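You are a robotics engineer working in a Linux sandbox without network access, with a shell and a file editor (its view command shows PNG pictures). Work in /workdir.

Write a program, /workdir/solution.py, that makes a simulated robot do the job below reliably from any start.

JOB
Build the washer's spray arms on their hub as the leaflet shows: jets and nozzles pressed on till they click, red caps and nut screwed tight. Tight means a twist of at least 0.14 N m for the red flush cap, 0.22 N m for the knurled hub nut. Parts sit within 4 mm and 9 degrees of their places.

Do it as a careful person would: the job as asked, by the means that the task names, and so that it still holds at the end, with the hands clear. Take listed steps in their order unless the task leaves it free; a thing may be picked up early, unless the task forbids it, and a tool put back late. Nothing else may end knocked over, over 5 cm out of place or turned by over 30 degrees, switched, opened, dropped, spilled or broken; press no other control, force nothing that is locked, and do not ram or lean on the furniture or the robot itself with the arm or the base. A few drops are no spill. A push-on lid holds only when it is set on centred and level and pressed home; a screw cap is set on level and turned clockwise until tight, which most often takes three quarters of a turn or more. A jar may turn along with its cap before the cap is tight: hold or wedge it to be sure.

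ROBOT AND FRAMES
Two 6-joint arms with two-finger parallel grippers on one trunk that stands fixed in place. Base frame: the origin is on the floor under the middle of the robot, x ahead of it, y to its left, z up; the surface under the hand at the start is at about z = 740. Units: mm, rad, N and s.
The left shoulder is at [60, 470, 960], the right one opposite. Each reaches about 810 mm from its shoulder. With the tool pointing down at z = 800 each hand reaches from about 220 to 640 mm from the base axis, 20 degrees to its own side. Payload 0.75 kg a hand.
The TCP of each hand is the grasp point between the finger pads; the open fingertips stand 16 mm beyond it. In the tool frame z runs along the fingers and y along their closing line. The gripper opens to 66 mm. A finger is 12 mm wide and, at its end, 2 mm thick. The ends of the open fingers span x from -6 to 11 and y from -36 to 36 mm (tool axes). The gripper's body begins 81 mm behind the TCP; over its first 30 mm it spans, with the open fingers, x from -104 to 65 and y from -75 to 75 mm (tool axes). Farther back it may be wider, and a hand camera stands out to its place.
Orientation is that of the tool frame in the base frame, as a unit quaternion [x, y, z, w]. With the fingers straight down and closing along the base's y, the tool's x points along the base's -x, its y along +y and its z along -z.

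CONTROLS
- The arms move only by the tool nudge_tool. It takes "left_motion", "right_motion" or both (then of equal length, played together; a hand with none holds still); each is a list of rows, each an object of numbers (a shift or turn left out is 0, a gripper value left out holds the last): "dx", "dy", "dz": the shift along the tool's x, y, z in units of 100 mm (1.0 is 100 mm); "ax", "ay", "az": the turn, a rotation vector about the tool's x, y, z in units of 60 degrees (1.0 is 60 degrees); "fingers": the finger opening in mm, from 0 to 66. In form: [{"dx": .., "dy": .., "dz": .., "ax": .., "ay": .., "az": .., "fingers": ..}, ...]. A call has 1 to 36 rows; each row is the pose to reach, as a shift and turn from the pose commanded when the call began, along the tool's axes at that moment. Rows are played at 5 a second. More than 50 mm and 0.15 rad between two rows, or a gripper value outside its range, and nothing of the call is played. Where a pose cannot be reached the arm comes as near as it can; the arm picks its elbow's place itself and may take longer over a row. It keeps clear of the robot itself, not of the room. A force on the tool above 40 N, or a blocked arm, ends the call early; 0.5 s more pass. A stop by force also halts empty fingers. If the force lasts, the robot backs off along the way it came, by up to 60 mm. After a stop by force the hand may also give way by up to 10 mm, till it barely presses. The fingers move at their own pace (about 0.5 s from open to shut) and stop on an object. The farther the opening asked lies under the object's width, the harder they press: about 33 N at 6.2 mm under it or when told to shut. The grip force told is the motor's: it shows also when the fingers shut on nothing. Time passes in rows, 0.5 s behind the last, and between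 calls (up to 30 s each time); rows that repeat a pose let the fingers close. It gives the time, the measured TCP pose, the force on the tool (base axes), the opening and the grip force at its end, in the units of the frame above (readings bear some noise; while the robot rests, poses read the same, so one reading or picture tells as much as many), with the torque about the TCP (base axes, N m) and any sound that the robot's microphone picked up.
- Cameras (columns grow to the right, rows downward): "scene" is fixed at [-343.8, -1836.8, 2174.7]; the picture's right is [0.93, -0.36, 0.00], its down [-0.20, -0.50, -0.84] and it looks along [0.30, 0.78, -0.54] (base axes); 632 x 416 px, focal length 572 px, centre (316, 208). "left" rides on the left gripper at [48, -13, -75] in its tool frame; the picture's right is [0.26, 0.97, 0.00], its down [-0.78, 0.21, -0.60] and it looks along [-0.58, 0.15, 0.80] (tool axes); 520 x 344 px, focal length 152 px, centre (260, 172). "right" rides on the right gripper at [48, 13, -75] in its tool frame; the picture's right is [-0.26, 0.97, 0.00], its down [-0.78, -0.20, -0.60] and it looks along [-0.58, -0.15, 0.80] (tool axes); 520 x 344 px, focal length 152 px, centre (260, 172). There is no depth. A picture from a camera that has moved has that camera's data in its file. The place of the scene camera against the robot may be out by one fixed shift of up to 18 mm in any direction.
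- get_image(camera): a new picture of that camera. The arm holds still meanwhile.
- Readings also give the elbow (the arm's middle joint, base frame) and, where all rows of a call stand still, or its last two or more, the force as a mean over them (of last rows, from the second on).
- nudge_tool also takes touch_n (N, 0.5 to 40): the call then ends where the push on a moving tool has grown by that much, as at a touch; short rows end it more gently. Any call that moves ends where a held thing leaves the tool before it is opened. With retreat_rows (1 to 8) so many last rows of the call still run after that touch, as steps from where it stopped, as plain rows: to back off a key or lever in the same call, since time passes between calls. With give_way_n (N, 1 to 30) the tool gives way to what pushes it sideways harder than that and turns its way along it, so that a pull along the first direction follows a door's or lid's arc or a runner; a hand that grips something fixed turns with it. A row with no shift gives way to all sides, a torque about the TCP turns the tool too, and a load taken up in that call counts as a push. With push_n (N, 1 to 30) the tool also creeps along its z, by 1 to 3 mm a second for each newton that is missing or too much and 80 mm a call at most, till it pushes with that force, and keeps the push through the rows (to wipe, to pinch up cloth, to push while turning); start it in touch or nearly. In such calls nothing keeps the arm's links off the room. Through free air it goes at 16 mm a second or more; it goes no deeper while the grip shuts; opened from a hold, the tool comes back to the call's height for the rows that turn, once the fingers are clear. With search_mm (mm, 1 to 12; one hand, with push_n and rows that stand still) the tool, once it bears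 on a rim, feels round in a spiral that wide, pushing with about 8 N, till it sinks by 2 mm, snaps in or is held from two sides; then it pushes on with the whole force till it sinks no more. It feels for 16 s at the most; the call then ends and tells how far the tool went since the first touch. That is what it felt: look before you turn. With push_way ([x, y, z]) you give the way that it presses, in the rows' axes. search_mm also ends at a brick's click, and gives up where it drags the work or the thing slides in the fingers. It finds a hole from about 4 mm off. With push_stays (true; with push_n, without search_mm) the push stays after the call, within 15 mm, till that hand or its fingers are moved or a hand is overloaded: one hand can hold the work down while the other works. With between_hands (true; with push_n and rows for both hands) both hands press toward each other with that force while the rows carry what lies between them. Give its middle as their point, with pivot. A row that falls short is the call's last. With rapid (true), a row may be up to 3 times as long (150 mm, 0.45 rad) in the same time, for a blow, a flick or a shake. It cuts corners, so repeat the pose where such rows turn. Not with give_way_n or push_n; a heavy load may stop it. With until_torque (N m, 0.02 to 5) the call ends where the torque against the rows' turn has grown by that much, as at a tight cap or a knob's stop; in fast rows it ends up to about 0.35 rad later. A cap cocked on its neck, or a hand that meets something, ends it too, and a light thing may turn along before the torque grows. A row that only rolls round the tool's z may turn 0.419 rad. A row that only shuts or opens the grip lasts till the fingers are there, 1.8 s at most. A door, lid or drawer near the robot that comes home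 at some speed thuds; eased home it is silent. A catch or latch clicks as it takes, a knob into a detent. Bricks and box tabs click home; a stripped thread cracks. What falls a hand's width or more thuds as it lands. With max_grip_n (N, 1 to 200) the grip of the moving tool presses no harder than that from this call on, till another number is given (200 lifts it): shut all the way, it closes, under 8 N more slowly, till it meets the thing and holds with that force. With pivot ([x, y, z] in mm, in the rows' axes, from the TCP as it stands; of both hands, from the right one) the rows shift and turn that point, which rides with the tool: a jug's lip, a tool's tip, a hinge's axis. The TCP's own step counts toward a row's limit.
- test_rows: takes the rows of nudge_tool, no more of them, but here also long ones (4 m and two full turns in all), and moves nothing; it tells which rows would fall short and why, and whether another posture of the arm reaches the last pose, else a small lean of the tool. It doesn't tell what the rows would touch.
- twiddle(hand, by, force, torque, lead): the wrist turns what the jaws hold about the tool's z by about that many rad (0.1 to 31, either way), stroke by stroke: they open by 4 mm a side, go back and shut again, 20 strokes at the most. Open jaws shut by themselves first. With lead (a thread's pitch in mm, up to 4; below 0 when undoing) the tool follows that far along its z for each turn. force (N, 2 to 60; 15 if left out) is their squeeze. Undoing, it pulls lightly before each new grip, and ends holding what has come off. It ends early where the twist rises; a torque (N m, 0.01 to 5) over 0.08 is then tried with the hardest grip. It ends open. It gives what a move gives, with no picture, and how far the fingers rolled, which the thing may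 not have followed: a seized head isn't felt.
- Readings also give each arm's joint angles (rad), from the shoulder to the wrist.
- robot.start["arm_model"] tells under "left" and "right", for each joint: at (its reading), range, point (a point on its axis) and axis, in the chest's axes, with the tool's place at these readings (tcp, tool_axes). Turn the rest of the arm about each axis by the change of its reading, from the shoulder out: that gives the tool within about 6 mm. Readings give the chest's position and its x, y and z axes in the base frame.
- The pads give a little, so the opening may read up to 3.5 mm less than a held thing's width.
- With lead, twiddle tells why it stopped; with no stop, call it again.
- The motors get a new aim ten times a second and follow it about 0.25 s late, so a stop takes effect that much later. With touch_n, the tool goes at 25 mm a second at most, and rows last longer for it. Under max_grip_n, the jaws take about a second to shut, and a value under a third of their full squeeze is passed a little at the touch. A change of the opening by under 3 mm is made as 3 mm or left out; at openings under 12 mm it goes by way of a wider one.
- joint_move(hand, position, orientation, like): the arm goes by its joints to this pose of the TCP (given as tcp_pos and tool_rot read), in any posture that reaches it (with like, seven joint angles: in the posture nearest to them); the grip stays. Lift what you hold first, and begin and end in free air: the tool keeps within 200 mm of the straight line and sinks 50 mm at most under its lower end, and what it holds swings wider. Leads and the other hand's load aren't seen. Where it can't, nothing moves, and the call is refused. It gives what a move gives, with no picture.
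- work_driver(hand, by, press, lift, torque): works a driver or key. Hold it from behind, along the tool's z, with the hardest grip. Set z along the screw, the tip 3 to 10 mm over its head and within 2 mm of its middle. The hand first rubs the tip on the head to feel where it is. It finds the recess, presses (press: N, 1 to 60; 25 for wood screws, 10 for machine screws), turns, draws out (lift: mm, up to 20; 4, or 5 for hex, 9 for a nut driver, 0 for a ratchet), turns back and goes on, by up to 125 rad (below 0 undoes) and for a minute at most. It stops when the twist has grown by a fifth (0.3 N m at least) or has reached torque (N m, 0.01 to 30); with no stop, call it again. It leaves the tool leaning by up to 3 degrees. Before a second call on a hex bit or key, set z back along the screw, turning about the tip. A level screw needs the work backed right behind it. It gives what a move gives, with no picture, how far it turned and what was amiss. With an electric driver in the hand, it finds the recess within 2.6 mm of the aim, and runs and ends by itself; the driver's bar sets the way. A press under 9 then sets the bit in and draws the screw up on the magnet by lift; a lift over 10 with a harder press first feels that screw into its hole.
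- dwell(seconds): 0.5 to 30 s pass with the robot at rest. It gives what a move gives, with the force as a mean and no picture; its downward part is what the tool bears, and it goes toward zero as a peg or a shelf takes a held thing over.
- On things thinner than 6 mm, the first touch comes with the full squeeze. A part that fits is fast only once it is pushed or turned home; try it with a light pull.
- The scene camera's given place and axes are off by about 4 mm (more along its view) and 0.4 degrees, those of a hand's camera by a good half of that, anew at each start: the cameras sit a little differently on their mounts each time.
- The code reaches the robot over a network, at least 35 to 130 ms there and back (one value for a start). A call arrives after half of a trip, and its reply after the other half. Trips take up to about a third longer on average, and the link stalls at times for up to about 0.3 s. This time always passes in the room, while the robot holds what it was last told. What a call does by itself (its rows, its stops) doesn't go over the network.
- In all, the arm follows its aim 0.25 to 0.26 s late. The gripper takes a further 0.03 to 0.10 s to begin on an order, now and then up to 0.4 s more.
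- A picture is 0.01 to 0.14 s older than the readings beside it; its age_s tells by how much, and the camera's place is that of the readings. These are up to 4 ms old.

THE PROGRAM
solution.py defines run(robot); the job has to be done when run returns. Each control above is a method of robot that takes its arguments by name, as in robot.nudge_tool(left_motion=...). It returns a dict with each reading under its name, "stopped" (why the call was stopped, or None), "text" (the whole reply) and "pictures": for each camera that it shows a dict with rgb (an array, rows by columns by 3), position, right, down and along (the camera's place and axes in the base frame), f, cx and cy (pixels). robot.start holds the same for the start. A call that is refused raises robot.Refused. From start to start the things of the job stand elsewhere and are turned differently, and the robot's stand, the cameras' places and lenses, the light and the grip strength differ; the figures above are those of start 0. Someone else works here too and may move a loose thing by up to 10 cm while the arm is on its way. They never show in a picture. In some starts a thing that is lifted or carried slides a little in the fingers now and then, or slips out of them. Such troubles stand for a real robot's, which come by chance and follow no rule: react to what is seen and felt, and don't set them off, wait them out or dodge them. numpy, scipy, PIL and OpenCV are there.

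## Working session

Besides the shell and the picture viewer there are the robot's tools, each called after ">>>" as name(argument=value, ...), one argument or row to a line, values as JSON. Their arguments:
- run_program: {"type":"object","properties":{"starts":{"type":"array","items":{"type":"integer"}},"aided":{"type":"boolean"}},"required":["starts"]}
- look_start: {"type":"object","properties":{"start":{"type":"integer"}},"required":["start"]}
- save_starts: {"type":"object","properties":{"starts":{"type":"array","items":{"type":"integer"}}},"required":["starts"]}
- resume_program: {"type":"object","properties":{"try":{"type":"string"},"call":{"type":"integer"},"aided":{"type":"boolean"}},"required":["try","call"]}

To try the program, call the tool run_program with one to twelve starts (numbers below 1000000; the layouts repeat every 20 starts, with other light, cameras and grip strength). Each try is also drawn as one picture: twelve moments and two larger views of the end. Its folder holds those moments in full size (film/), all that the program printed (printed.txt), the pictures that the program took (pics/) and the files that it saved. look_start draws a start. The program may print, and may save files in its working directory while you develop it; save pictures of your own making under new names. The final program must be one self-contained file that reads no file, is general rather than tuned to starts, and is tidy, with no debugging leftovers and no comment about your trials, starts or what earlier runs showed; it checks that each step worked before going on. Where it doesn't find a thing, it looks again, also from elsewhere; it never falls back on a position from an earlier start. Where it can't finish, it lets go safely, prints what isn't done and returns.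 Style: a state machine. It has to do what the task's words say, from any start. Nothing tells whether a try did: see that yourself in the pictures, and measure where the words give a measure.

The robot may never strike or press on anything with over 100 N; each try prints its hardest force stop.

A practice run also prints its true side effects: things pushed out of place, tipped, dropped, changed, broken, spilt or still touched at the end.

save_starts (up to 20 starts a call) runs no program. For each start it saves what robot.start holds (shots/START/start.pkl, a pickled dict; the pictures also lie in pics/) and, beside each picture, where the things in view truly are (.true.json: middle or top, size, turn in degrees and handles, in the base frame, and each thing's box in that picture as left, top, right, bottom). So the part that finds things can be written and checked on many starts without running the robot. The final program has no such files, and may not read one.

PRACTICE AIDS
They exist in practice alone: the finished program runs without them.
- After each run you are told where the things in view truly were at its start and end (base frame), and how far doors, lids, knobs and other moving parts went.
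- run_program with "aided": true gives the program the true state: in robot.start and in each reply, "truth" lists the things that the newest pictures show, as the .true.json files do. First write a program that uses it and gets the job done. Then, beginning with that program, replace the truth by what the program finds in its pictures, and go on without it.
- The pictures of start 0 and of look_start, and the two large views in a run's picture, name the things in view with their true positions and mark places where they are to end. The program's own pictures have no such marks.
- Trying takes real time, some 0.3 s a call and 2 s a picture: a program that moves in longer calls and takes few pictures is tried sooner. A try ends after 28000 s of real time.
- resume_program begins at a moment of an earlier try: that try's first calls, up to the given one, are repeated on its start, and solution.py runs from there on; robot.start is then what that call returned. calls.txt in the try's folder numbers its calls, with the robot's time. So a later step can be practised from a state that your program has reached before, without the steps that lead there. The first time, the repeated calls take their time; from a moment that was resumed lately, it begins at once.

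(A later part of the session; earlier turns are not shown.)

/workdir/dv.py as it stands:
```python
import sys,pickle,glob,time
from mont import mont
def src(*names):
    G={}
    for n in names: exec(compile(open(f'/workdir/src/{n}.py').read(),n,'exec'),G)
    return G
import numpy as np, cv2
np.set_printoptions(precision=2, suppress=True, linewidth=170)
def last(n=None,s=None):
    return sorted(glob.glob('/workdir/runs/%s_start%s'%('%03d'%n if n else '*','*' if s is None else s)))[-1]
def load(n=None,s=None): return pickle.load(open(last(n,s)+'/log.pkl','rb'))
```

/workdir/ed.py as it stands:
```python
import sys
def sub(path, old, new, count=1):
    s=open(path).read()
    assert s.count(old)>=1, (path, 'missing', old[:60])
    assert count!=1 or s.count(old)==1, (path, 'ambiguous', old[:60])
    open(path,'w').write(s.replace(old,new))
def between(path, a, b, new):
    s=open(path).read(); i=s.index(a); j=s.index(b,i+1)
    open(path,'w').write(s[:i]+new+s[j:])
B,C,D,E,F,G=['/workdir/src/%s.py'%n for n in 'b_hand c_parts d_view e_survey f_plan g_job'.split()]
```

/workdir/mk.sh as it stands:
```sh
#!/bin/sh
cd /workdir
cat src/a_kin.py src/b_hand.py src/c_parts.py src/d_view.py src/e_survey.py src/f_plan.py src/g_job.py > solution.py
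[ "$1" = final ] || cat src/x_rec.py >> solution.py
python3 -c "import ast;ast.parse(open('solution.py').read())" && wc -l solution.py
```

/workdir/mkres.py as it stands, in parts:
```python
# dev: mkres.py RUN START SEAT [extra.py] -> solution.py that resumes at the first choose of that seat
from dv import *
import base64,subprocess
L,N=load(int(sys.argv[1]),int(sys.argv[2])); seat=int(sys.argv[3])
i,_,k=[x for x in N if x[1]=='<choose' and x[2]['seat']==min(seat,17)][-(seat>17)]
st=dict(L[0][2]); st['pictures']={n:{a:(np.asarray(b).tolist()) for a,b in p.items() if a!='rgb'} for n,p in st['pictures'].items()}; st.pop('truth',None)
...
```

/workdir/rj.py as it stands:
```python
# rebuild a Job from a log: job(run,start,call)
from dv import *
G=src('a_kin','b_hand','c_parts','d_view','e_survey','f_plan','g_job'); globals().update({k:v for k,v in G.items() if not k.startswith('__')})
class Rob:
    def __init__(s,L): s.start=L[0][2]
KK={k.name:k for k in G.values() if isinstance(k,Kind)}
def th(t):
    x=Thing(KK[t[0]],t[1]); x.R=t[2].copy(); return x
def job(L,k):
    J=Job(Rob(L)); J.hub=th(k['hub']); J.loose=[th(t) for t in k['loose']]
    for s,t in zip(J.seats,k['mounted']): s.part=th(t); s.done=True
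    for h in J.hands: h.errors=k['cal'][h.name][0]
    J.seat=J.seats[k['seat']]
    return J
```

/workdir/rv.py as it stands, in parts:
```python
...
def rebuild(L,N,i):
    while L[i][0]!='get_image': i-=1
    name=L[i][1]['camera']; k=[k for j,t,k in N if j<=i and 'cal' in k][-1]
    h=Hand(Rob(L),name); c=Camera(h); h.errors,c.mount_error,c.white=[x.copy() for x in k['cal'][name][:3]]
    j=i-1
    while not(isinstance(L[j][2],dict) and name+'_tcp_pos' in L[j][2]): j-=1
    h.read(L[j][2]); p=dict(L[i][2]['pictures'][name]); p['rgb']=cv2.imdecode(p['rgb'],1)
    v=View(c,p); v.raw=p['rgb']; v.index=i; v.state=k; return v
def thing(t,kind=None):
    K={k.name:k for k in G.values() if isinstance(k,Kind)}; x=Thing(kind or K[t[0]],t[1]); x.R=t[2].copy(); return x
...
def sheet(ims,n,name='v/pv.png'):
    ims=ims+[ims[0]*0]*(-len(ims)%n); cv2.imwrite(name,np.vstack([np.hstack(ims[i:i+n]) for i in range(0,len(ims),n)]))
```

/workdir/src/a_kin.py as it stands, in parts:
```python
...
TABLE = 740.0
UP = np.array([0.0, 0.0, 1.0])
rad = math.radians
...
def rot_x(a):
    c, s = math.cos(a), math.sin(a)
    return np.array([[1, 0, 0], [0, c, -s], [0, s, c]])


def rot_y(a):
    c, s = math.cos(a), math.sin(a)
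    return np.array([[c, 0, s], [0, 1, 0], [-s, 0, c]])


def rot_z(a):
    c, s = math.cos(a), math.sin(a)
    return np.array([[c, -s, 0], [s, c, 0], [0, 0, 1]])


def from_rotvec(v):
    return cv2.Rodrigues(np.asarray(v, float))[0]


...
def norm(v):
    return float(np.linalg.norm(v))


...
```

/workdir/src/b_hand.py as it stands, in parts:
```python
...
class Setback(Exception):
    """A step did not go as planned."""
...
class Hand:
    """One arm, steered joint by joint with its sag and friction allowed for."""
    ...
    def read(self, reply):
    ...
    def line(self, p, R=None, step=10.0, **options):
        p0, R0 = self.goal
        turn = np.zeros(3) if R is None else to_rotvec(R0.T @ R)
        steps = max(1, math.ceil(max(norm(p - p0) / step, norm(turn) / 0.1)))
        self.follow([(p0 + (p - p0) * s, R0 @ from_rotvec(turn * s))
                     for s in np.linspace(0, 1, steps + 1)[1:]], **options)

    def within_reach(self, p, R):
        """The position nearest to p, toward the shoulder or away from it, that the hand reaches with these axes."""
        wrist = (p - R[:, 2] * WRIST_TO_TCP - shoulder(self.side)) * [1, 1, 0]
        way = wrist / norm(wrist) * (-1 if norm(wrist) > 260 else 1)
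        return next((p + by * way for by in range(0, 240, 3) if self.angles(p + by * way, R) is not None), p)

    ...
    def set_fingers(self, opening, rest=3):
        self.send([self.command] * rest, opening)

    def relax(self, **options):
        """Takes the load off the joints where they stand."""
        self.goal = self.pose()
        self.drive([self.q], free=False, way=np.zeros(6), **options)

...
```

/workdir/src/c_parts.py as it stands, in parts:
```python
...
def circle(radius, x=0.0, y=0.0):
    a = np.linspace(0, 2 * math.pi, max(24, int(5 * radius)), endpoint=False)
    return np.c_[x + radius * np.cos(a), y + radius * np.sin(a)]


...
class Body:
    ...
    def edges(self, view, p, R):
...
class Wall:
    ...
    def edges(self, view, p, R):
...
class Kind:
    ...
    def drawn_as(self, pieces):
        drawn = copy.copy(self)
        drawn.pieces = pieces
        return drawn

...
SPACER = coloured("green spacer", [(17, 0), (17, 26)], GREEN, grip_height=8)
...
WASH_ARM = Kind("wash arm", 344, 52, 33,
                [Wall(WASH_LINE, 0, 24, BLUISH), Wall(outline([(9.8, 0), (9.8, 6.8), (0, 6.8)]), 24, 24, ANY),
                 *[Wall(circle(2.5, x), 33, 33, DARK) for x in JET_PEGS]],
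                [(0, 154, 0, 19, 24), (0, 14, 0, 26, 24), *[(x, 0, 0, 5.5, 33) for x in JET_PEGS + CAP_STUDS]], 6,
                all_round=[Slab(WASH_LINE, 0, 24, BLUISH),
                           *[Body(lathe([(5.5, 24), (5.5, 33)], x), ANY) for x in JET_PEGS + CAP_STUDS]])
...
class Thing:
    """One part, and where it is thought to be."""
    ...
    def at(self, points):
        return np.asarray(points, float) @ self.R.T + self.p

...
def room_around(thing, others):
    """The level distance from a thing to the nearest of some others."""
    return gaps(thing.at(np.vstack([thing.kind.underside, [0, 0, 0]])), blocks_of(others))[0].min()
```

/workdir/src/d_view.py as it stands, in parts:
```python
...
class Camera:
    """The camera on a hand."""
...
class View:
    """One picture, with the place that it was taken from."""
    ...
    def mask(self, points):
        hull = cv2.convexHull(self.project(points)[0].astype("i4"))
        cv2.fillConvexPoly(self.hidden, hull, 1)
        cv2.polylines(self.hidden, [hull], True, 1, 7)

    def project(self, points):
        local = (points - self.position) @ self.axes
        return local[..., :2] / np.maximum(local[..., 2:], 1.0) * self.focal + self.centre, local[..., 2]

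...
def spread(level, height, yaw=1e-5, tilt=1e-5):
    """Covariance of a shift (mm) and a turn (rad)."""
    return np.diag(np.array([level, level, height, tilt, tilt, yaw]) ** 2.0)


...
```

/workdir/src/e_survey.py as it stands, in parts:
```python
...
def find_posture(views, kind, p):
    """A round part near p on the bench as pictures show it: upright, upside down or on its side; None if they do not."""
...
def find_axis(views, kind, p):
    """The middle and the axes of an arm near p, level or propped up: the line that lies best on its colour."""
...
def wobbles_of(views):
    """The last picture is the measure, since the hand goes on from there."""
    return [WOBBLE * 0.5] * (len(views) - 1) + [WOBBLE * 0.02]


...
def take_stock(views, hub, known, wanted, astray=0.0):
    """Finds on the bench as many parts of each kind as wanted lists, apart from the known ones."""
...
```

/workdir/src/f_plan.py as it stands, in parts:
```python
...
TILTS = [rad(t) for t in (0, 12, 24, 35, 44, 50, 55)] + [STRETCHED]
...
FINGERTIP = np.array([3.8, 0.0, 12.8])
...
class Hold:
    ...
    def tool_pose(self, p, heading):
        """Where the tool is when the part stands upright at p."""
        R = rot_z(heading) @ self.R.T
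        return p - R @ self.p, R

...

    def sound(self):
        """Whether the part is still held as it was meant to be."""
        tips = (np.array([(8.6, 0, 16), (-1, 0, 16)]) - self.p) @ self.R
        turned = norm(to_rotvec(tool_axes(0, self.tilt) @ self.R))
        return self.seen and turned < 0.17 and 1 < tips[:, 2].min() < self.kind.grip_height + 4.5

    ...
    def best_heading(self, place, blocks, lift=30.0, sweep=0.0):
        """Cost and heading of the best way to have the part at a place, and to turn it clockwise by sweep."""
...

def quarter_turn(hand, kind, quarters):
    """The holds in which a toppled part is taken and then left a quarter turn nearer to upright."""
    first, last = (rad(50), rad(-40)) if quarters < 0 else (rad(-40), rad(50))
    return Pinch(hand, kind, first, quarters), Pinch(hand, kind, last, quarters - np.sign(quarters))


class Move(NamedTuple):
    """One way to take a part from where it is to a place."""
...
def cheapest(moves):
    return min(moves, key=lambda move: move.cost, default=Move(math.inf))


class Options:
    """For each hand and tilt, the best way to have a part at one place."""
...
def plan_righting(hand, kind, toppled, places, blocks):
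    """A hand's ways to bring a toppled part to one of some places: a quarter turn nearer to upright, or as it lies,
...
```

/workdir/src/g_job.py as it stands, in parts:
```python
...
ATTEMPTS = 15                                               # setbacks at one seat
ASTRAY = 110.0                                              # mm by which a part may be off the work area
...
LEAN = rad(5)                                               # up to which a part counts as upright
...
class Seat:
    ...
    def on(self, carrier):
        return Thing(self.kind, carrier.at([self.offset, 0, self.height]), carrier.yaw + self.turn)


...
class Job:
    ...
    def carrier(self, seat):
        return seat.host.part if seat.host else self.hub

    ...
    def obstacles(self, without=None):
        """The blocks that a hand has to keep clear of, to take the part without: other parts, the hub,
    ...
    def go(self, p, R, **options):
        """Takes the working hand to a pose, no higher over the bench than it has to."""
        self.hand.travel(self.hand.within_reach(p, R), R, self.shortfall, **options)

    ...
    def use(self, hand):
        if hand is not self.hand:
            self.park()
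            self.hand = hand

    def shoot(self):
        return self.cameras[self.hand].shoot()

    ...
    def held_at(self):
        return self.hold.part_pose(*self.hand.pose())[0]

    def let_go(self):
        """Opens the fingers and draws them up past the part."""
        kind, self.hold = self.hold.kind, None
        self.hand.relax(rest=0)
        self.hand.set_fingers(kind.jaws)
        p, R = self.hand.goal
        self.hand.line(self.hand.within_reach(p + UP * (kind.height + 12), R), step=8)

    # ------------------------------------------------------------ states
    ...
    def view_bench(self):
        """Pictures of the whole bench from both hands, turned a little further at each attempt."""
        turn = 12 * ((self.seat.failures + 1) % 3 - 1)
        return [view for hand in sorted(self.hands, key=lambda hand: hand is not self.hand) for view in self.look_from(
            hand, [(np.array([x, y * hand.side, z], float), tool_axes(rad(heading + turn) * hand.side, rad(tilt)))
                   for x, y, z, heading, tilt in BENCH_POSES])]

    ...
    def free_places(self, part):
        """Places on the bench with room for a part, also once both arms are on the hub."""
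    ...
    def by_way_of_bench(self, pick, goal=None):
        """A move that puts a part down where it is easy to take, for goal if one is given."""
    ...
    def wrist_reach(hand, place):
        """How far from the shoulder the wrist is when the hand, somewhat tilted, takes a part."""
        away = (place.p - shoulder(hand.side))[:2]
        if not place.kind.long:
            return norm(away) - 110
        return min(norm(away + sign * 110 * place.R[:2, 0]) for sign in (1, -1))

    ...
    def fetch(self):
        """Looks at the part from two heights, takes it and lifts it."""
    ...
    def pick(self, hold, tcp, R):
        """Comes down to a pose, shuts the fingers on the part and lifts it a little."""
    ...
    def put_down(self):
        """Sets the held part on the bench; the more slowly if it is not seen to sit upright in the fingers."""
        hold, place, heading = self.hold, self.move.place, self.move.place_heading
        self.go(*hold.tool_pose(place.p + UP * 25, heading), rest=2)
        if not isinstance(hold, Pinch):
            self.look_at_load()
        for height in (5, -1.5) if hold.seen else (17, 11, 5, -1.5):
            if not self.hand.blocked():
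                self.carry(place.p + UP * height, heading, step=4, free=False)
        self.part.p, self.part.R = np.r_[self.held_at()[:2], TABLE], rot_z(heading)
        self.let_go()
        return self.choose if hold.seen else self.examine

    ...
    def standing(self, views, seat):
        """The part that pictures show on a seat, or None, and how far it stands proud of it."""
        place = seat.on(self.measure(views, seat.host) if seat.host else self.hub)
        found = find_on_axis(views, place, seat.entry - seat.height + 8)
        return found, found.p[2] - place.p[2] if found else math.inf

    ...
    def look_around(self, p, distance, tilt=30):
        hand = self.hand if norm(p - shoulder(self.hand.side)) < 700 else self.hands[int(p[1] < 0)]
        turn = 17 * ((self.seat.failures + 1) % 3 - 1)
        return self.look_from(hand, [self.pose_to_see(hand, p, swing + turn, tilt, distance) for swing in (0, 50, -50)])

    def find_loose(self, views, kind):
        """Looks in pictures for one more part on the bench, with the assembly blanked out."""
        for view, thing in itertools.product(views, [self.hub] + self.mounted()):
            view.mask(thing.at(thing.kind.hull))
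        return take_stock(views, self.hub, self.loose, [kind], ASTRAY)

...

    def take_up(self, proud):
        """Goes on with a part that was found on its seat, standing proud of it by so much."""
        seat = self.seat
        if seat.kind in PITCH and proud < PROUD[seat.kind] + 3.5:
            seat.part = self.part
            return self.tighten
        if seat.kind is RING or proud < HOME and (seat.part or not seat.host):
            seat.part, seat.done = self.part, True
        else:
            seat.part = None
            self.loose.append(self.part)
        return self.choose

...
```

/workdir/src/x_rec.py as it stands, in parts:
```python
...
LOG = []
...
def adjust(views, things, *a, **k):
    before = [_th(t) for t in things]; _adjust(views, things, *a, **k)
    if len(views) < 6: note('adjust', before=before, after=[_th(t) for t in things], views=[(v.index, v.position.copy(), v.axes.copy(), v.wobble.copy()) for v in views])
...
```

View /workdir/v/pv.png

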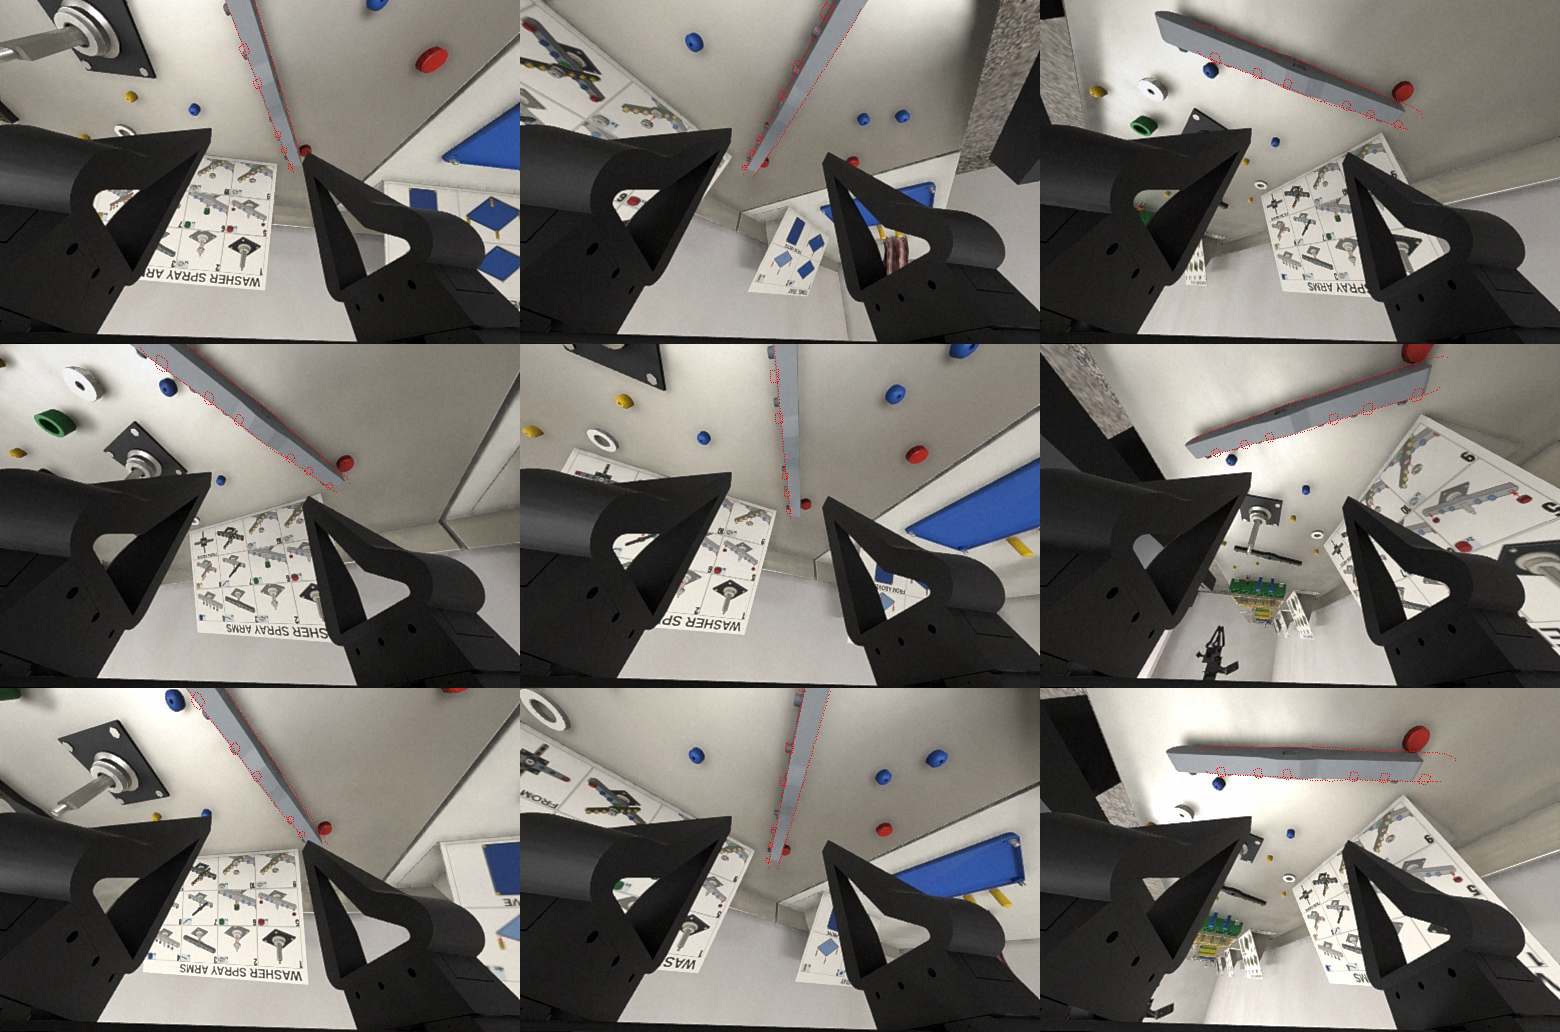

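```bash
cd /workdir && cat > mkl.py <<'E'
from rv import *
cases=[]
for d in sorted(glob.glob('runs/0[3-9]*_start*')):
    try: L,N=pickle.load(open(d+'/log.pkl','rb'))
    except Exception: continue
    if not N or len(N[0])!=3: continue
    n=0
    for j,(i,t,k) in enumerate(N):
        if t=='>look_around' and k.get('args',[0])[:1]==[290] and k['part'] and 'arm' in k['part'][0]:
            n+=1
            if n>3: break
            end=[(ii,kk) for ii,tt,kk in N[j:] if tt=='<look_around'][0][0]
            calls=[c for c in range(i,end+1) if L[c][0]=='get_image' and c>i]
            nxt=[kk['part'] for ii,tt,kk in N[j:] if tt=='<fetch' and kk['part'][0]==k['part'][0]]
            print(d,calls,k['part'][0],k['part'][1],nxt and nxt[0][1])
            vs=[]
            for c in calls:
                v=rebuild(L,N,c); vs.append(({a:b for a,b in L[c][2]['pictures'][v.hand.name].items()},v.hand.name,v.hand.q,v.hand.opening,v.state['cal'][v.hand.name]))
            st=dict(L[0][2]); st['pictures']={n_:{a:b for a,b in p.items() if a!='rgb'} for n_,p in st['pictures'].items()}
            cases.append((d,st,vs,k['part'],nxt and nxt[0],k['hub'],k['loose'],k['mounted']))
pickle.dump(cases,open('v/liecases.pkl','wb'))
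E
python3 mkl.py
```

```text
runs/031_start10 [748, 750, 752] rinse arm [ 587.03 -626.17  740.  ] [ 596.16 -573.8   740.21]
runs/038_start27 [701, 703, 705] rinse arm [368.01 103.08 740.  ] [334.57 111.46 738.92]
runs/038_start30 [158, 160, 162] wash arm [282.67  40.94 740.  ] [292.82  43.13 739.96]
runs/040_start37 [678, 680, 682] rinse arm [ 431.44 -174.05  740.  ] [ 428.01 -176.23  740.54]
runs/043_start48 [742, 744, 746] rinse arm [ 601.31 -274.51  740.  ] [ 602.77 -261.47  739.84]
runs/045_start61 [152, 154, 156] wash arm [473.32 268.04 740.  ] []
runs/045_start61 [211, 213, 215] wash arm [473.32 268.04 740.  ] []
runs/045_start61 [270, 272, 274] wash arm [473.32 268.04 740.  ] []
```

```bash
cd /workdir && python3 - <<'E'
from ed import *
between(E,'def find_axis(','def wobbles_of(','''def find_axis(views, kind, p):
    """The middle and the axes of an arm near p, level or propped up: the line whose colour is right up to its ends."""
    tints = [cv2.morphologyEx(view.rgb / view.camera.white @ kind.pieces[0].colour, cv2.MORPH_TOPHAT, np.ones((41, 41)))
             for view in views]
    tints = [cv2.GaussianBlur(np.where(view.hidden, 0.4, np.clip(tint / 0.15 - 0.7, 0, 1)), (0, 0), 2) for view, tint in zip(views, tints)]
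    stations, weights = np.r_[-0.56, np.linspace(-0.48, 0.48, 15), 0.56] * kind.length, np.r_[-2, np.ones(15), -2]
    random, lines = np.random.default_rng(0), np.array([[*p[:2], TABLE + 25, 0, 0]])
    for scale in 0.7 ** np.arange(10):
        lines = random.choice(lines, 10000) + random.normal(size=(10000, 5)) * scale * [60, 60, 15, 1.2, 0.1]
        ways = np.c_[np.cos(lines[:, 3]), np.sin(lines[:, 3]), -lines[:, 4]]
        points = lines[:, None, :3] + stations[:, None] * ways[:, None]
        score = 10.0 * (points[..., 2].min(1) > TABLE) - 10 * abs(lines[:, 4])
        for view, tint in zip(views, tints):
            pixels = view.project(points)[0].astype("f4")
            score += cv2.remap(tint, pixels[..., 0], pixels[..., 1], cv2.INTER_LINEAR, borderValue=0.4) @ weights
        lines = lines[np.argsort(-score)[:100]]
    *middle, yaw, pitch = lines[0]
    global TINTS; TINTS = tints
    return np.array(middle), rot_z(yaw) @ rot_y(pitch)


def find_lie(views, kind, p):
    """An arm near p as pictures show it: on its underside, on an edge or on its pegs; None if they do not."""
    def fit(middle, axes):
        seen = Thing(kind.drawn_as(kind.all_round), middle - axes[:, 2] * kind.pieces[0].top / 2)
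        seen.R, turned = axes, block_diag(axes, axes)
        for view in views:
            view.wobble = np.zeros(6)
        doubt = turned @ np.diag(np.array([8, 8, 8, 0.1, 0.05, 0.05]) ** 2) @ turned.T
        adjust(views, [seen], (8, 6, 4, 3, 2, 1.5), [doubt], wobbles_of(views))
        DBG.append(seen)
        return seen

    global DBG; DBG = []
    middle, axes = find_axis(views, kind, p)
    best = max((fit(middle, axes @ rot_x(roll)) for roll in np.radians([0, 25, -25, 90, -90, 155, -155])), key=lambda seen: seen.match)
    best = max((fit(best.at([x, 0, kind.pieces[0].top / 2]), best.R @ rot_x(roll)) for x in (0, 12, -12) for roll in (0, math.pi)),
               key=lambda seen: seen.match)
    return best if best.match > 0.5 else None


''')
E
cat > tl.py <<'E'
# test find_lie on v/liecases.pkl: tl.py [-v] [case...]
from rv import *
import time
cases=pickle.load(open('v/liecases.pkl','rb'))
def views(st,vs):
    out=[]
    class R: start=st
    for p,name,q,op,cal in vs:
        h=Hand(R,name); c=Camera(h); h.errors,c.mount_error,c.white=[x.copy() for x in cal[:3]]; h.q,h.opening=q,op
        p=dict(p); p['rgb']=cv2.imdecode(p['rgb'],1); v=View(c,p); v.raw=p['rgb']; out.append(v)
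    return out
ims=[]
sel=[int(a) for a in sys.argv[1:] if a[0]!='-'] or range(len(cases))
for n in sel:
    d,st,vs,part,nxt,hub,loose,mounted=cases[n]; vs=views(st,vs); part=thing(part); kind=part.kind; t0=time.time()
    for v in vs:
        for t in [hub]+mounted: t=thing(t); v.mask(t.at(t.kind.hull))
    m,ax=find_axis(vs,kind,part.p)
    b=find_lie(vs,kind,part.p)
    print(n,d,kind.name,'axis',m,np.degrees([math.atan2(ax[1,0],ax[0,0]),-math.asin(ax[2,0])]),'true',nxt and nxt[1],'%.1fs'%(time.time()-t0))
    rank=sorted(G['DBG'],key=lambda t:-t.match); other=[t for t in rank if t.R[:,2]@rank[0].R[:,2]<.7][:1]
    for t in G['DBG'] if '-v' in sys.argv else rank[:1]+other:
        print('  roll %4.0f pitch %5.1f yaw %6.1f'%tuple(np.degrees(Rotation.from_matrix(t.R).as_euler('xyz'))),t.at([0,0,kind.pieces[0].top/2]),'m %.2f'%t.match,'<' if t is b else '')
    b=b or rank[0]
    for v,tint in zip(vs,G['TINTS']):
        im=np.ascontiguousarray(v.raw[:,:,::-1]) if '-t' not in sys.argv else np.dstack([(tint*255).astype('u1')]*3)
        for pts,n,_ in v.edges(b):
            for q in v.project(pts)[0]: cv2.circle(im,(int(q[0]),int(q[1])),0,(0,0,255),-1)
        ims.append(im[:260])
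sheet(ims[:12],3)
E
python3 tl.py; python3 tl.py -t 1 2 4 5 >/dev/null
```

```text
0 runs/031_start10 rinse arm axis [ 608.8  -572.76  740.81] [-21.33  -0.08] true [ 596.16 -573.8   740.21] 1.1s
  roll    0 pitch  -0.4 yaw  -20.0 [ 597.78 -572.96  748.97] m 0.96 
  roll  179 pitch  -0.1 yaw  -20.0 [ 597.96 -573.46  746.33] m 0.75 
1 runs/038_start27 rinse arm axis [335.57 110.39 741.84] [66.71  0.01] true [334.57 111.46 738.92] 1.0s
  roll    3 pitch  -0.3 yaw   68.6 [334.47 110.65 749.88] m 0.96 <
  roll -175 pitch  -0.1 yaw   68.6 [334.48 110.07 747.69] m 0.75 
2 runs/038_start30 wash arm axis [300.48  53.94 749.77] [108.65   0.2 ] true [292.82  43.13 739.96] 1.2s
  roll   -0 pitch  -0.3 yaw  107.1 [292.72  44.59 749.19] m 0.80 
  roll -177 pitch  -0.1 yaw  107.0 [292.55  43.6  750.35] m 0.73 
3 runs/040_start37 rinse arm axis [ 436.17 -175.96  743.53] [2.4  0.06] true [ 428.01 -176.23  740.54] 1.1s
  roll   -4 pitch  -0.1 yaw    2.2 [ 430.02 -176.64  749.03] m 0.96 
  roll  175 pitch  -0.1 yaw    2.1 [ 430.91 -176.27  746.74] m 0.75 
4 runs/043_start48 rinse arm axis [ 606.81 -264.31  745.89] [ 1.95 -0.  ] true [ 602.77 -261.47  739.84] 1.1s
  roll    1 pitch   0.0 yaw    0.9 [ 602.95 -261.57  749.1 ] m 0.97 
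  roll  170 pitch  -0.1 yaw    0.9 [ 603.64 -262.12  748.21] m 0.75 
5 runs/045_start61 wash arm axis [470.52 299.86 766.31] [26.53 -0.02] true [] 1.1s
  roll   91 pitch  -1.5 yaw   28.1 [458.27 296.13 765.08] m 0.73 <
  roll  -91 pitch  -1.4 yaw   27.9 [454.35 293.   762.54] m 0.63 
6 runs/045_start61 wash arm axis [462.65 297.85 770.76] [26.76 -0.09] true [] 1.2s
  roll   92 pitch  -1.6 yaw   28.2 [457.29 297.13 768.04] m 0.68 
  roll  -88 pitch  -0.5 yaw   27.7 [457.82 292.95 754.54] m 0.64 
7 runs/045_start61 wash arm axis [506.56 315.23 742.18] [29.46  0.39] true [] 1.2s
  roll   91 pitch  -0.8 yaw   28.0 [498.82 317.66 763.34] m 0.62 <
  roll  -90 pitch  -1.0 yaw   27.9 [481.05 307.31 761.  ] m 0.59 
```

View /workdir/v/pv.png

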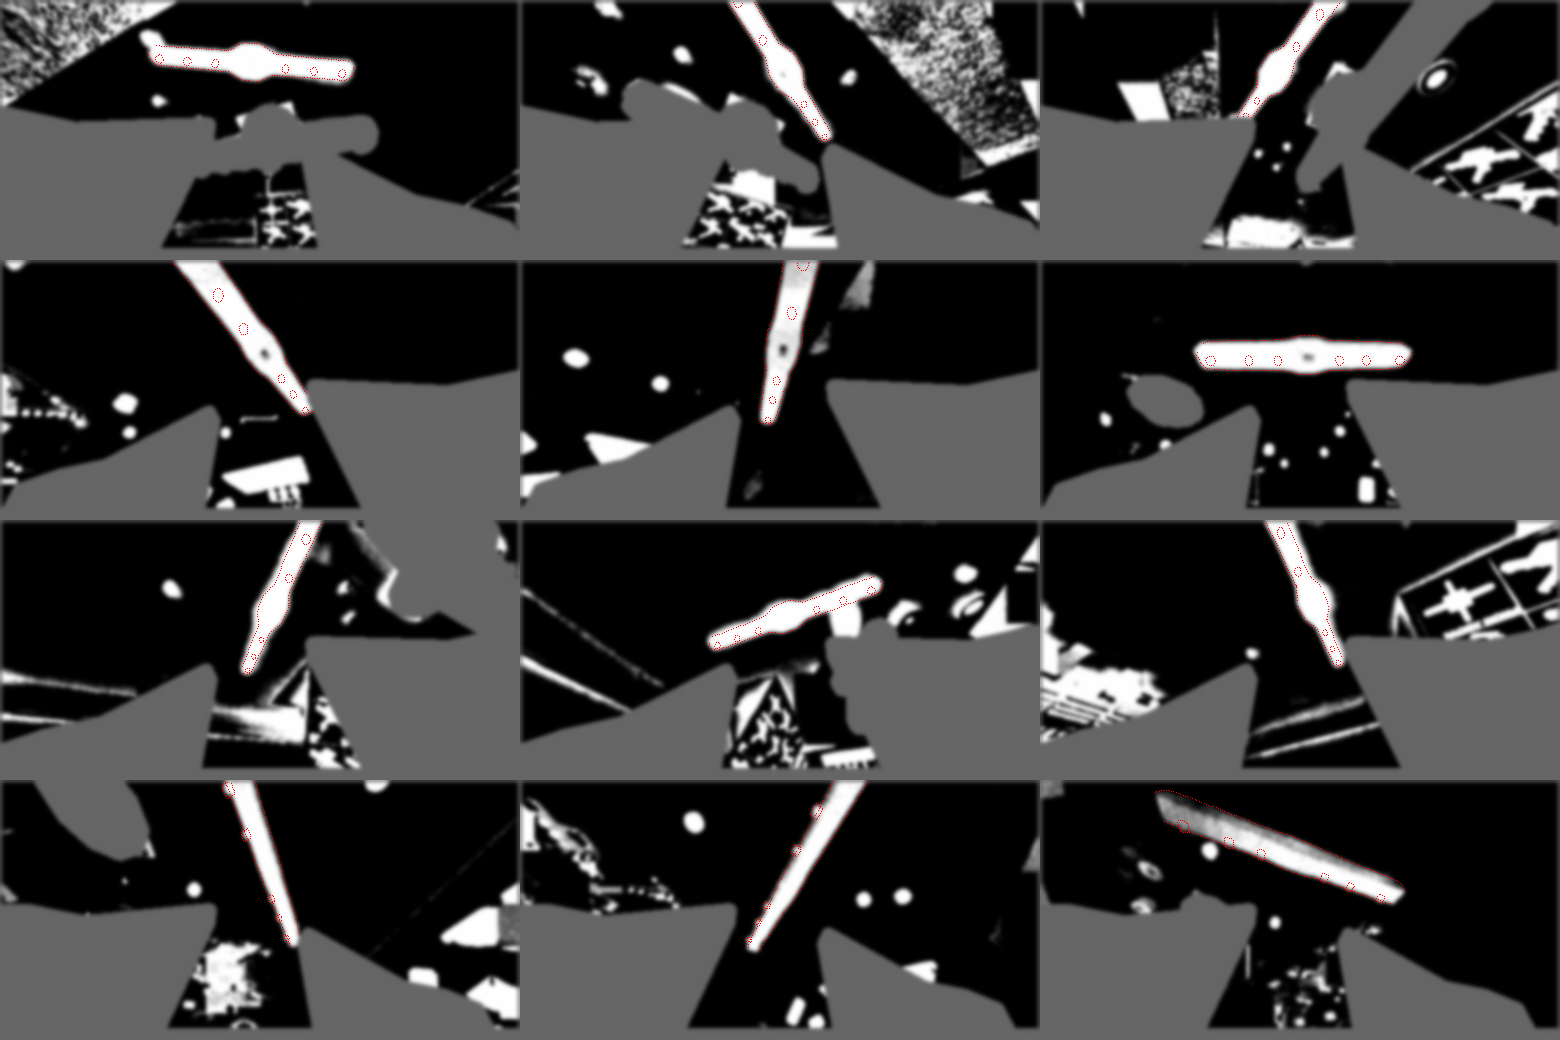

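```bash
cd /workdir && python3 - <<'E'
from ed import *
sub(E,"for x in (0, 12, -12) for roll","for x in range(-39, 40, 13) for roll")
sub(E,"np.clip(tint / 0.15 - 0.7, 0, 1)","np.clip(tint / 0.1 - 0.7, 0, 1)")
E
python3 tl.py | grep -v rinse | tail -18; sed -i 's/Slab(WASH_LINE, 0, 24, BLUISH)/Slab(WASH_LINE, 0, 24, ANY)/' src/c_parts.py; python3 tl.py 2 5 6 7
```

```text
  roll    3 pitch  -0.3 yaw   68.6 [334.47 110.64 749.88] m 0.96 <
  roll -176 pitch  -0.1 yaw   68.6 [334.45 110.02 747.77] m 0.75 
2 runs/038_start30 wash arm axis [299.36  52.64 752.77] [-70.82   0.  ] true [292.82  43.13 739.96] 1.2s
  roll   -0 pitch   0.5 yaw  -72.9 [292.5   43.32 750.49] m 0.81 <
  roll  179 pitch   0.1 yaw  -73.0 [292.46  46.55 748.23] m 0.73 
  roll   -4 pitch  -0.1 yaw    2.1 [ 430.02 -176.64  749.05] m 0.96 
  roll  175 pitch  -0.1 yaw    2.1 [ 430.92 -176.27  746.69] m 0.75 
  roll    1 pitch   0.1 yaw    0.9 [ 602.93 -261.56  749.12] m 0.98 <
  roll  170 pitch  -0.1 yaw    0.9 [ 603.67 -262.12  748.17] m 0.75 
5 runs/045_start61 wash arm axis [469.24 299.21 768.4 ] [25.48  0.01] true [] 1.3s
  roll   91 pitch  -1.3 yaw   28.0 [459.49 296.45 764.21] m 0.72 
  roll  -90 pitch  -1.2 yaw   27.9 [460.75 296.16 761.98] m 0.63 
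6 runs/045_start61 wash arm axis [469.64 294.98 768.71] [28.62  0.08] true [] 1.5s
  roll   92 pitch  -1.7 yaw   28.2 [457.26 297.06 767.9 ] m 0.69 <
  roll  -89 pitch  -1.1 yaw   27.9 [465.19 297.85 757.72] m 0.63 
7 runs/045_start61 wash arm axis [504.37 321.58 740.89] [26.47  0.03] true [] 1.4s
  roll   91 pitch  -1.6 yaw   28.1 [457.74 296.38 765.08] m 0.76 <
  roll  -90 pitch  -1.4 yaw   27.9 [463.77 297.65 759.71] m 0.64 
2 runs/038_start30 wash arm axis [299.36  52.64 752.77] [-70.82   0.  ] true [292.82  43.13 739.96] 1.5s
  roll   -4 pitch  -0.1 yaw  -73.0 [292.27  44.03 750.21] m 0.75 
  roll  173 pitch  -0.4 yaw  -73.0 [291.91  44.15 751.28] m 0.68 
5 runs/045_start61 wash arm axis [469.24 299.21 768.4 ] [25.48  0.01] true [] 1.5s
  roll  -91 pitch  -0.6 yaw   27.8 [465.88 298.09 760.47] m 0.53 <
  roll   87 pitch  -1.2 yaw   28.0 [447.84 293.96 773.64] m 0.49 
6 runs/045_start61 wash arm axis [469.64 294.98 768.71] [28.62  0.08] true [] 1.6s
  roll -105 pitch   0.3 yaw   27.7 [474.07 296.77 758.8 ] m 0.64 
  roll   74 pitch  -0.9 yaw   28.0 [461.38 290.7  762.08] m 0.61 
7 runs/045_start61 wash arm axis [504.37 321.58 740.89] [26.47  0.03] true [] 1.5s
  roll   91 pitch  -0.4 yaw   27.7 [465.19 298.82 761.09] m 0.74 <
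  roll  -89 pitch  -0.8 yaw   27.8 [463.02 298.06 762.04] m 0.62 
```

```bash
cd /workdir && sed -i 's/Slab(WASH_LINE, 0, 24, ANY)/Slab(WASH_LINE, 0, 24, BLUISH)/' src/c_parts.py && python3 - <<'E'
from ed import *
sub(F,'''    def sound(self):
''','''    def way_out(self, R):
        """The way in which the opened fingers leave the part."""
        return UP

    def sound(self):
''')
sub(F,'''def quarter_turn(''','''class Askew(Hold):
    """A hold across so wide a piece of an arm, with the hand turned by lean and the fingertips at point,
    both in the frame of the arm's place on the bench."""

    def __init__(self, hand, kind, tilt, width, lean, point):
        super().__init__(hand, copy.copy(kind), tilt)
        self.kind.width, self.kind.jaws = width, min(width + 22, 66)
        self.R, self.seen = self.R @ lean.T, False
        self.p = FINGERTIP - self.R @ point

    def way_out(self, R):
        return -R[:, 2]


def quarter_turn(''')
open(F,'a').write('''

def plan_levelling(hand, kind, lying, places, blocks):
    """A hand's ways to lay an arm flat at one of some places, yielded as by plan_righting. One that is about upright is
    taken by its sides; any other by the faces of its upper edge, and left leaning so far that it sinks onto its underside."""
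    thick = kind.pieces[0].top
    for half_turn, tilt in itertools.product((0, math.pi), TILTS[:5]):
        axes = lying.R @ rot_z(half_turn)
        roll, pitch, heading = Rotation.from_matrix(axes).as_euler("xyz")
        side = np.sign(roll) * (abs(roll) > rad(50))
        width, lean = (thick, -side * rad(40)) if side else (kind.width, 0.0)
        point = np.array([0, side * (kind.width / 2 - 13), thick / 2 + 1])
        height = (rot_x(side * math.pi / 2 + lean) @ (point + [0, side * kind.width / 2, 0]))[2]
        take = Askew(hand, kind, tilt, width, rot_y(pitch) @ rot_x(np.clip(roll - side * math.pi / 2, -0.75, 0.75)),
                     rot_z(-heading) @ (lying.p + axes @ point - lying.footing))
        leave = Askew(hand, kind, tilt, width, rot_x(lean), UP * height)
        cost = take.cost(lying.footing, heading, blocks, 30)
        if cost < math.inf:
            yield take, cheapest(Move(cost + there - place.match / 5, leave, heading, place, there_heading)
                                 for place in places for there, there_heading in [leave.best_heading(place, blocks)])
''')
sub(G,'''        kind, self.hold = self.hold.kind, None
        self.hand.relax(rest=0)
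        self.hand.set_fingers(kind.jaws)
        p, R = self.hand.goal
        self.hand.line(self.hand.within_reach(p + UP * (kind.height + 12), R), step=8)
''','''        hold, self.hold = self.hold, None
        self.hand.relax(rest=0)
        self.hand.set_fingers(hold.kind.jaws)
        p, R = self.hand.goal
        self.hand.line(self.hand.within_reach(p + hold.way_out(R) * (hold.kind.height + 12), R), step=8)
''')
sub(G,"        if not isinstance(hold, Pinch):\n","        if not isinstance(hold, (Pinch, Askew)):\n")
between(G,'    def find_loose(','    def take_up(','''    def blank_assembly(self, views):
        for view, thing in itertools.product(views, [self.hub] + self.mounted()):
            view.mask(thing.at(thing.kind.hull))
        return views

    def find_loose(self, views, kind):
        """Looks in pictures for one more part on the bench."""
        return take_stock(self.blank_assembly(views), self.hub, self.loose, [kind], ASTRAY)

    def search(self):
        """Looks for a part: on its seat, then near where it was, then all over the bench."""
        seat = self.seat
        self.part = part = self.part or Thing(seat.kind, self.hub.p)
        if seat.failures >= ATTEMPTS:
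            return self.finish
        if part in self.loose:
            self.loose.remove(part)
        place = seat.on(self.carrier(seat))
        if part.kind is seat.kind and norm((part.p - place.p)[:2]) < 25:
            found, proud = self.standing(self.look_around(place.p, 160), seat)
            if found:
                part.p, part.R = found.p, found.R
                return self.square_up if found.lean > LEAN and seat.squarings < 3 else self.take_up(proud)
        seat.part = None
        views = self.look_around(part.footing, 290, 15)
        found = self.find_loose(views, part.kind)
        lying = find_lie(views, part.kind, part.footing) if part.kind.long and not found else None
        found = found or ([Thing(part.kind, lying.footing, lying.yaw)] if lying else self.find_loose(self.view_bench(), part.kind))
        if not found:
            raise Setback("it was not found again")
        self.loose += found
        self.part = found[0]
        return self.choose if not part.kind.all_round or part.kind.long and self.part.match > 0.85 else self.examine

    def examine(self):
        """Looks from three sides which way up a loose part is."""
        part = self.part
        if not part.kind.all_round:
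            return self.choose
        if part.kind.long:
            seen = find_lie(self.blank_assembly(self.look_around(part.p, 290, 15)), part.kind, part.p)
        else:
            seen = find_posture(self.look_around(part.p, 170), part.kind, part.p)
        if seen is None:
            raise Setback(f"the {part.kind.name} is not seen clearly")
        self.posture, part.p, part.R = seen, seen.footing, rot_z(seen.yaw)
        if part.kind.long:
            upright = seen.R[2, 2] > 0.99 and abs(seen.R[2, 0]) < 0.03 and seen.p[2] < TABLE + 6
        else:
            upright = seen.R[2, 2] > 0.7 or part.kind is SPACER and seen.R[2, 2] < -0.7
        return self.choose if upright else self.turn_up

    def turn_up(self):
        """Takes a toppled part with the hand tilted one way, to set it down with the hand tilted the other way."""
        part, blocks, plans = self.part, self.obstacles(self.part), []
        self.seat.failures += 1
        free, plan = self.free_places(part), plan_levelling if part.kind.long else plan_righting
        for hand in self.hands:
            places = sorted(free, key=lambda place: abs(self.wrist_reach(hand, place) - 290) - 4 * place.match)
            plans += plan(hand, part.kind, self.posture, places[:60 if part.kind.long else 24:3], blocks)
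        take, self.move = min(plans, key=lambda plan: plan[1].cost, default=(None, Move(math.inf)))
        if self.move.cost == math.inf or self.seat.failures > ATTEMPTS:
            raise Setback(f"the {part.kind.name} has toppled, and no hand can stand it up")
        self.use(take.hand)
        self.go(*take.tool_pose(part.p + UP * 45, self.move.pick_heading), fingers=take.kind.jaws, rest=2)
        views = [self.shoot()]
        adjust(views, [self.posture], (4, 3, 2, 1.5), [spread(3, 0.7, 0.01 if part.kind.long else 1e-5)], wobbles_of(views))
        part.p = self.posture.footing
        self.pick(take, *take.tool_pose(part.p, self.move.pick_heading))
        self.hold = self.move.hold
        return self.put_down

''')
sub(G,"return self.choose if not part.kind.all_round or part.kind.long and self.part.match > 0.85 else self.examine","return self.choose if part.kind.long and self.part.match > 0.85 else self.examine")
E
cat > tpl.py <<'E'
from rj import *
import time
L,N=load(45,61); k=[k for i,t,k in N if t=='>search'][0]; J=job(L,k)
part=[t for t in J.loose if t.kind is WASH_ARM][0]; J.part=part
for roll,pitch in((90,0),(-90,0),(157,0),(-157,0),(20,0),(0,8)):
  for yaw in (28,-20,80):
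    post=Thing(WASH_ARM,[0,0,0]); post.R=rot_z(rad(yaw))@rot_y(rad(pitch))@rot_x(rad(roll)); post.p=np.array([459,293,740+26.])-post.R[:,2]*12
    t0=time.time(); free=J.free_places(part); plans=[]; t1=time.time()
    for hand in J.hands:
        places = sorted(free, key=lambda place: abs(J.wrist_reach(hand, place) - 290) - 4 * place.match)
        plans+=plan_levelling(hand,WASH_ARM,post,places[:60:3],J.obstacles(part))
    if not plans: print(roll,pitch,yaw,'none'); continue
    take,m=min(plans,key=lambda p:p[1].cost)
    print(roll,pitch,yaw,len(free),len(plans),'%.1f %.1f'%(t1-t0,time.time()-t1),take.hand.name,'cost %.1f tilt %.0f'%(m.cost,np.degrees(take.tilt)),m.place and (m.place.p,round(np.degrees(m.place_heading)),round(m.place.match)),take.tool_pose(post.footing,m.pick_heading)[0],m.hold and m.hold.tool_pose(m.place.p,m.place_heading)[0])
E
python3 tpl.py
```

```text
90 0 28 96 10 0.4 0.2 left cost -8.1 tilt 0 (array([444.88, 291.83, 740.  ]), 345, 45) [462.82 293.9  791.8 ] [450.68 298.8  788.04]
90 0 -20 96 4 0.4 0.1 left cost -8.7 tilt 0 (array([444.88, 291.83, 740.  ]), 345, 45) [462.23 290.76 791.8 ] [450.68 298.8  788.04]
90 0 80 96 10 0.4 0.2 left cost -7.6 tilt 0 (array([444.88, 291.83, 740.  ]), 345, 45) [459.32 289.08 791.8 ] [446.42 282.9  788.04]
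-90 0 28 96 10 0.4 0.2 left cost -8.2 tilt 0 (array([444.88, 291.83, 740.  ]), 345, 45) [461.89 295.67 791.8 ] [446.42 282.9  788.04]
-90 0 -20 96 4 0.4 0.1 left cost -8.8 tilt 0 (array([444.88, 291.83, 740.  ]), 345, 45) [462.91 292.64 791.8 ] [446.42 282.9  788.04]
-90 0 80 96 10 0.4 0.2 left cost -7.5 tilt 0 (array([444.88, 291.83, 740.  ]), 345, 45) [457.36 289.43 791.8 ] [450.68 298.8  788.04]
157 0 28 96 6 0.4 0.2 left cost -7.7 tilt 0 (array([444.88, 291.83, 740.  ]), 345, 45) [472.25 276.17 779.52] [450.68 298.8  788.04]
157 0 -20 96 8 0.4 0.2 left cost -8.4 tilt 0 (array([444.88, 291.83, 740.  ]), 345, 45) [455.36 271.89 779.52] [450.68 298.8  788.04]
157 0 80 96 4 0.4 0.1 left cost -6.2 tilt 24 (array([444.88, 291.83, 740.  ]), 0, 45) [480.36 291.   779.85] [443.15 283.32 788.37]
-157 0 28 96 9 0.4 0.2 left cost -7.5 tilt 12 (array([444.88, 291.83, 740.  ]), 345, 45) [449.87 312.42 779.9 ] [443.69 283.3  788.43]
-157 0 -20 96 9 0.4 0.2 left cost -8.5 tilt 0 (array([444.88, 291.83, 740.  ]), 345, 45) [469.78 311.51 779.52] [446.42 282.9  788.04]
-157 0 80 96 10 0.4 0.2 left cost -7.2 tilt 0 (array([444.88, 291.83, 740.  ]), 345, 45) [437.58 292.92 779.52] [450.68 298.8  788.04]
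20 0 28 96 10 0.4 0.2 left cost -8.4 tilt 0 (array([444.88, 291.83, 740.  ]), 345, 45) [464.57 290.62 778.97] [448.55 290.85 765.8 ]
20 0 -20 96 9 0.4 0.2 left cost -8.9 tilt 0 (array([444.88, 291.83, 740.  ]), 345, 45) [460.96 287.27 778.97] [448.55 290.85 765.8 ]
20 0 80 96 10 0.4 0.2 left cost -7.8 tilt 0 (array([444.88, 291.83, 740.  ]), 345, 45) [462.99 288.44 778.97] [448.55 290.85 765.8 ]
0 8 28 96 10 0.4 0.2 left cost -8.4 tilt 0 (array([444.88, 291.83, 740.  ]), 345, 45) [464.02 295.67 779.14] [448.55 290.85 765.8 ]
0 8 -20 96 3 0.4 0.1 left cost -9.0 tilt 0 (array([444.88, 291.83, 740.  ]), 345, 45) [464.34 291.06 779.14] [448.55 290.85 765.8 ]
0 8 80 96 10 0.4 0.2 left cost -7.7 tilt 0 (array([444.88, 291.83, 740.  ]), 345, 45) [458.68 291.19 780.19] [448.55 290.85 765.8 ]
```

```bash
cd /workdir && python3 - <<'E'
s=open('mkres.py').read()
s=s.replace("seat=int(sys.argv[3])\ni,_,k=[x for x in N if x[1]=='<choose' and x[2]['seat']==min(seat,17)][-(seat>17)]",
"seat=int(sys.argv[3].lstrip('@'))\ni,_,k=[x for x in N if x[0]<=seat and 'cal' in x[2]][-1] if sys.argv[3][0]=='@' else [x for x in N if x[1]=='<choose' and x[2]['seat']==min(seat,17)][-(seat>17)]")
open('mkres.py','w').write(s)
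E
cat > v/h_drop.py <<'E'

def hook(J):
    rng=np.random.default_rng(SEED)
    def truth(kind):
        for n,kw,r in LOG[::-1]:
            if isinstance(r,dict) and n=='get_image':
                c=[x for x in r.get('truth',[]) if kind.name in x['name']]
                if c: return {a:b for a,b in c[0].items() if a not in('name','box','size')}
    def until_choose(state):
        J.seat.failures=0
        while state and state!=J.choose and state!=J.finish:
            try:
                name=state.__name__; state=state()
                if name in('examine','search'):
                    t=J.posture if name=='examine' else J.part
                    print(' ',len(LOG)-1,name,'->',state.__name__,t.at([0,0,t.kind.pieces[0].top/2]),np.degrees(Rotation.from_matrix(t.R).as_euler('xyz')).round(1),'m %.2f'%t.match,truth(t.kind))
            except (Setback,J.robot.Refused) as e:
                print('  !',len(LOG)-1,name,e); J.seat.failures+=1
                if J.seat.failures>4: return False
                state=J.recover
        return state==J.choose
    def start():
        J.seat=next(s for s in J.seats if s.kind is KIND)
        J.part=[t for t in J.loose if t.kind is KIND][0]
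        if FIRST:
            J.part.p=np.array(FIRST,float)
            if not until_choose(J.search): return None
        for what,a,b in SCENES:
            J.part=[t for t in J.loose if t.kind is KIND][0]; part=J.part
            J.move=J.by_way_of_bench(Options(J.hands,part,J.obstacles(part)))
            try:
                if J.fetch()!=J.put_down: J.move=J.by_way_of_bench(Options(J.hands,part,J.obstacles(part))); J.fetch()
                hold=J.hold; place,heading=J.move.place,J.move.place_heading
                if what=='drop':
                    p,R=hold.tool_pose(place.p+UP*b,heading); R=from_rotvec(rot_z(heading)[:,0]*rad(a))@R
                    J.go(p,R,rest=2)
                else:
                    other=[t for t in J.loose+J.mounted()+[J.hub] if t.kind.name==what]; other=min(other,key=lambda t:norm(t.p-place.p))
                    opts=[]
                    for yaw in np.radians(np.arange(0,360,10)):
                        q=np.r_[(other.p+rot_z(yaw)@[a[0],a[1],0])[:2],TABLE+b]; c=hold.cost(q,yaw,J.obstacles(part),20); t=Thing(KIND,q,yaw); rim=t.at(KIND.underside)
                        room=room_around(t,[x for x in J.loose+J.mounted()+[J.hub] if x is not part and x is not other])
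                        opts.append((c-min(room,20)+1e3*(rim[:,0].min()<215)+1e3*(rim[:,0].max()>J.hub.p[0]+230),yaw,q))
                    c,yaw,q=min(opts,key=lambda o:o[0]); J.go(*hold.tool_pose(q,yaw),rest=2)
                J.hand.set_fingers(66); print('scene',what,a,b,'at',J.held_at())
            except (Setback,J.robot.Refused) as e: print('scene failed',e)
            if not until_choose(J.recover): break
        return None
    J.survey=start
E
(echo "SEED=0; KIND=WASH_ARM; FIRST=[473,268,740]; SCENES=[('drop',50,90),('drop',-60,110),('blue jet',(100,0),50),('red cap',(10,16),45),('drop',70,120)]"; cat v/h_drop.py) > v/h.py; python3 mkres.py 45 61 @150 v/h.py
```

```text
2100 solution.py
resume try=045_start61 call=150
```

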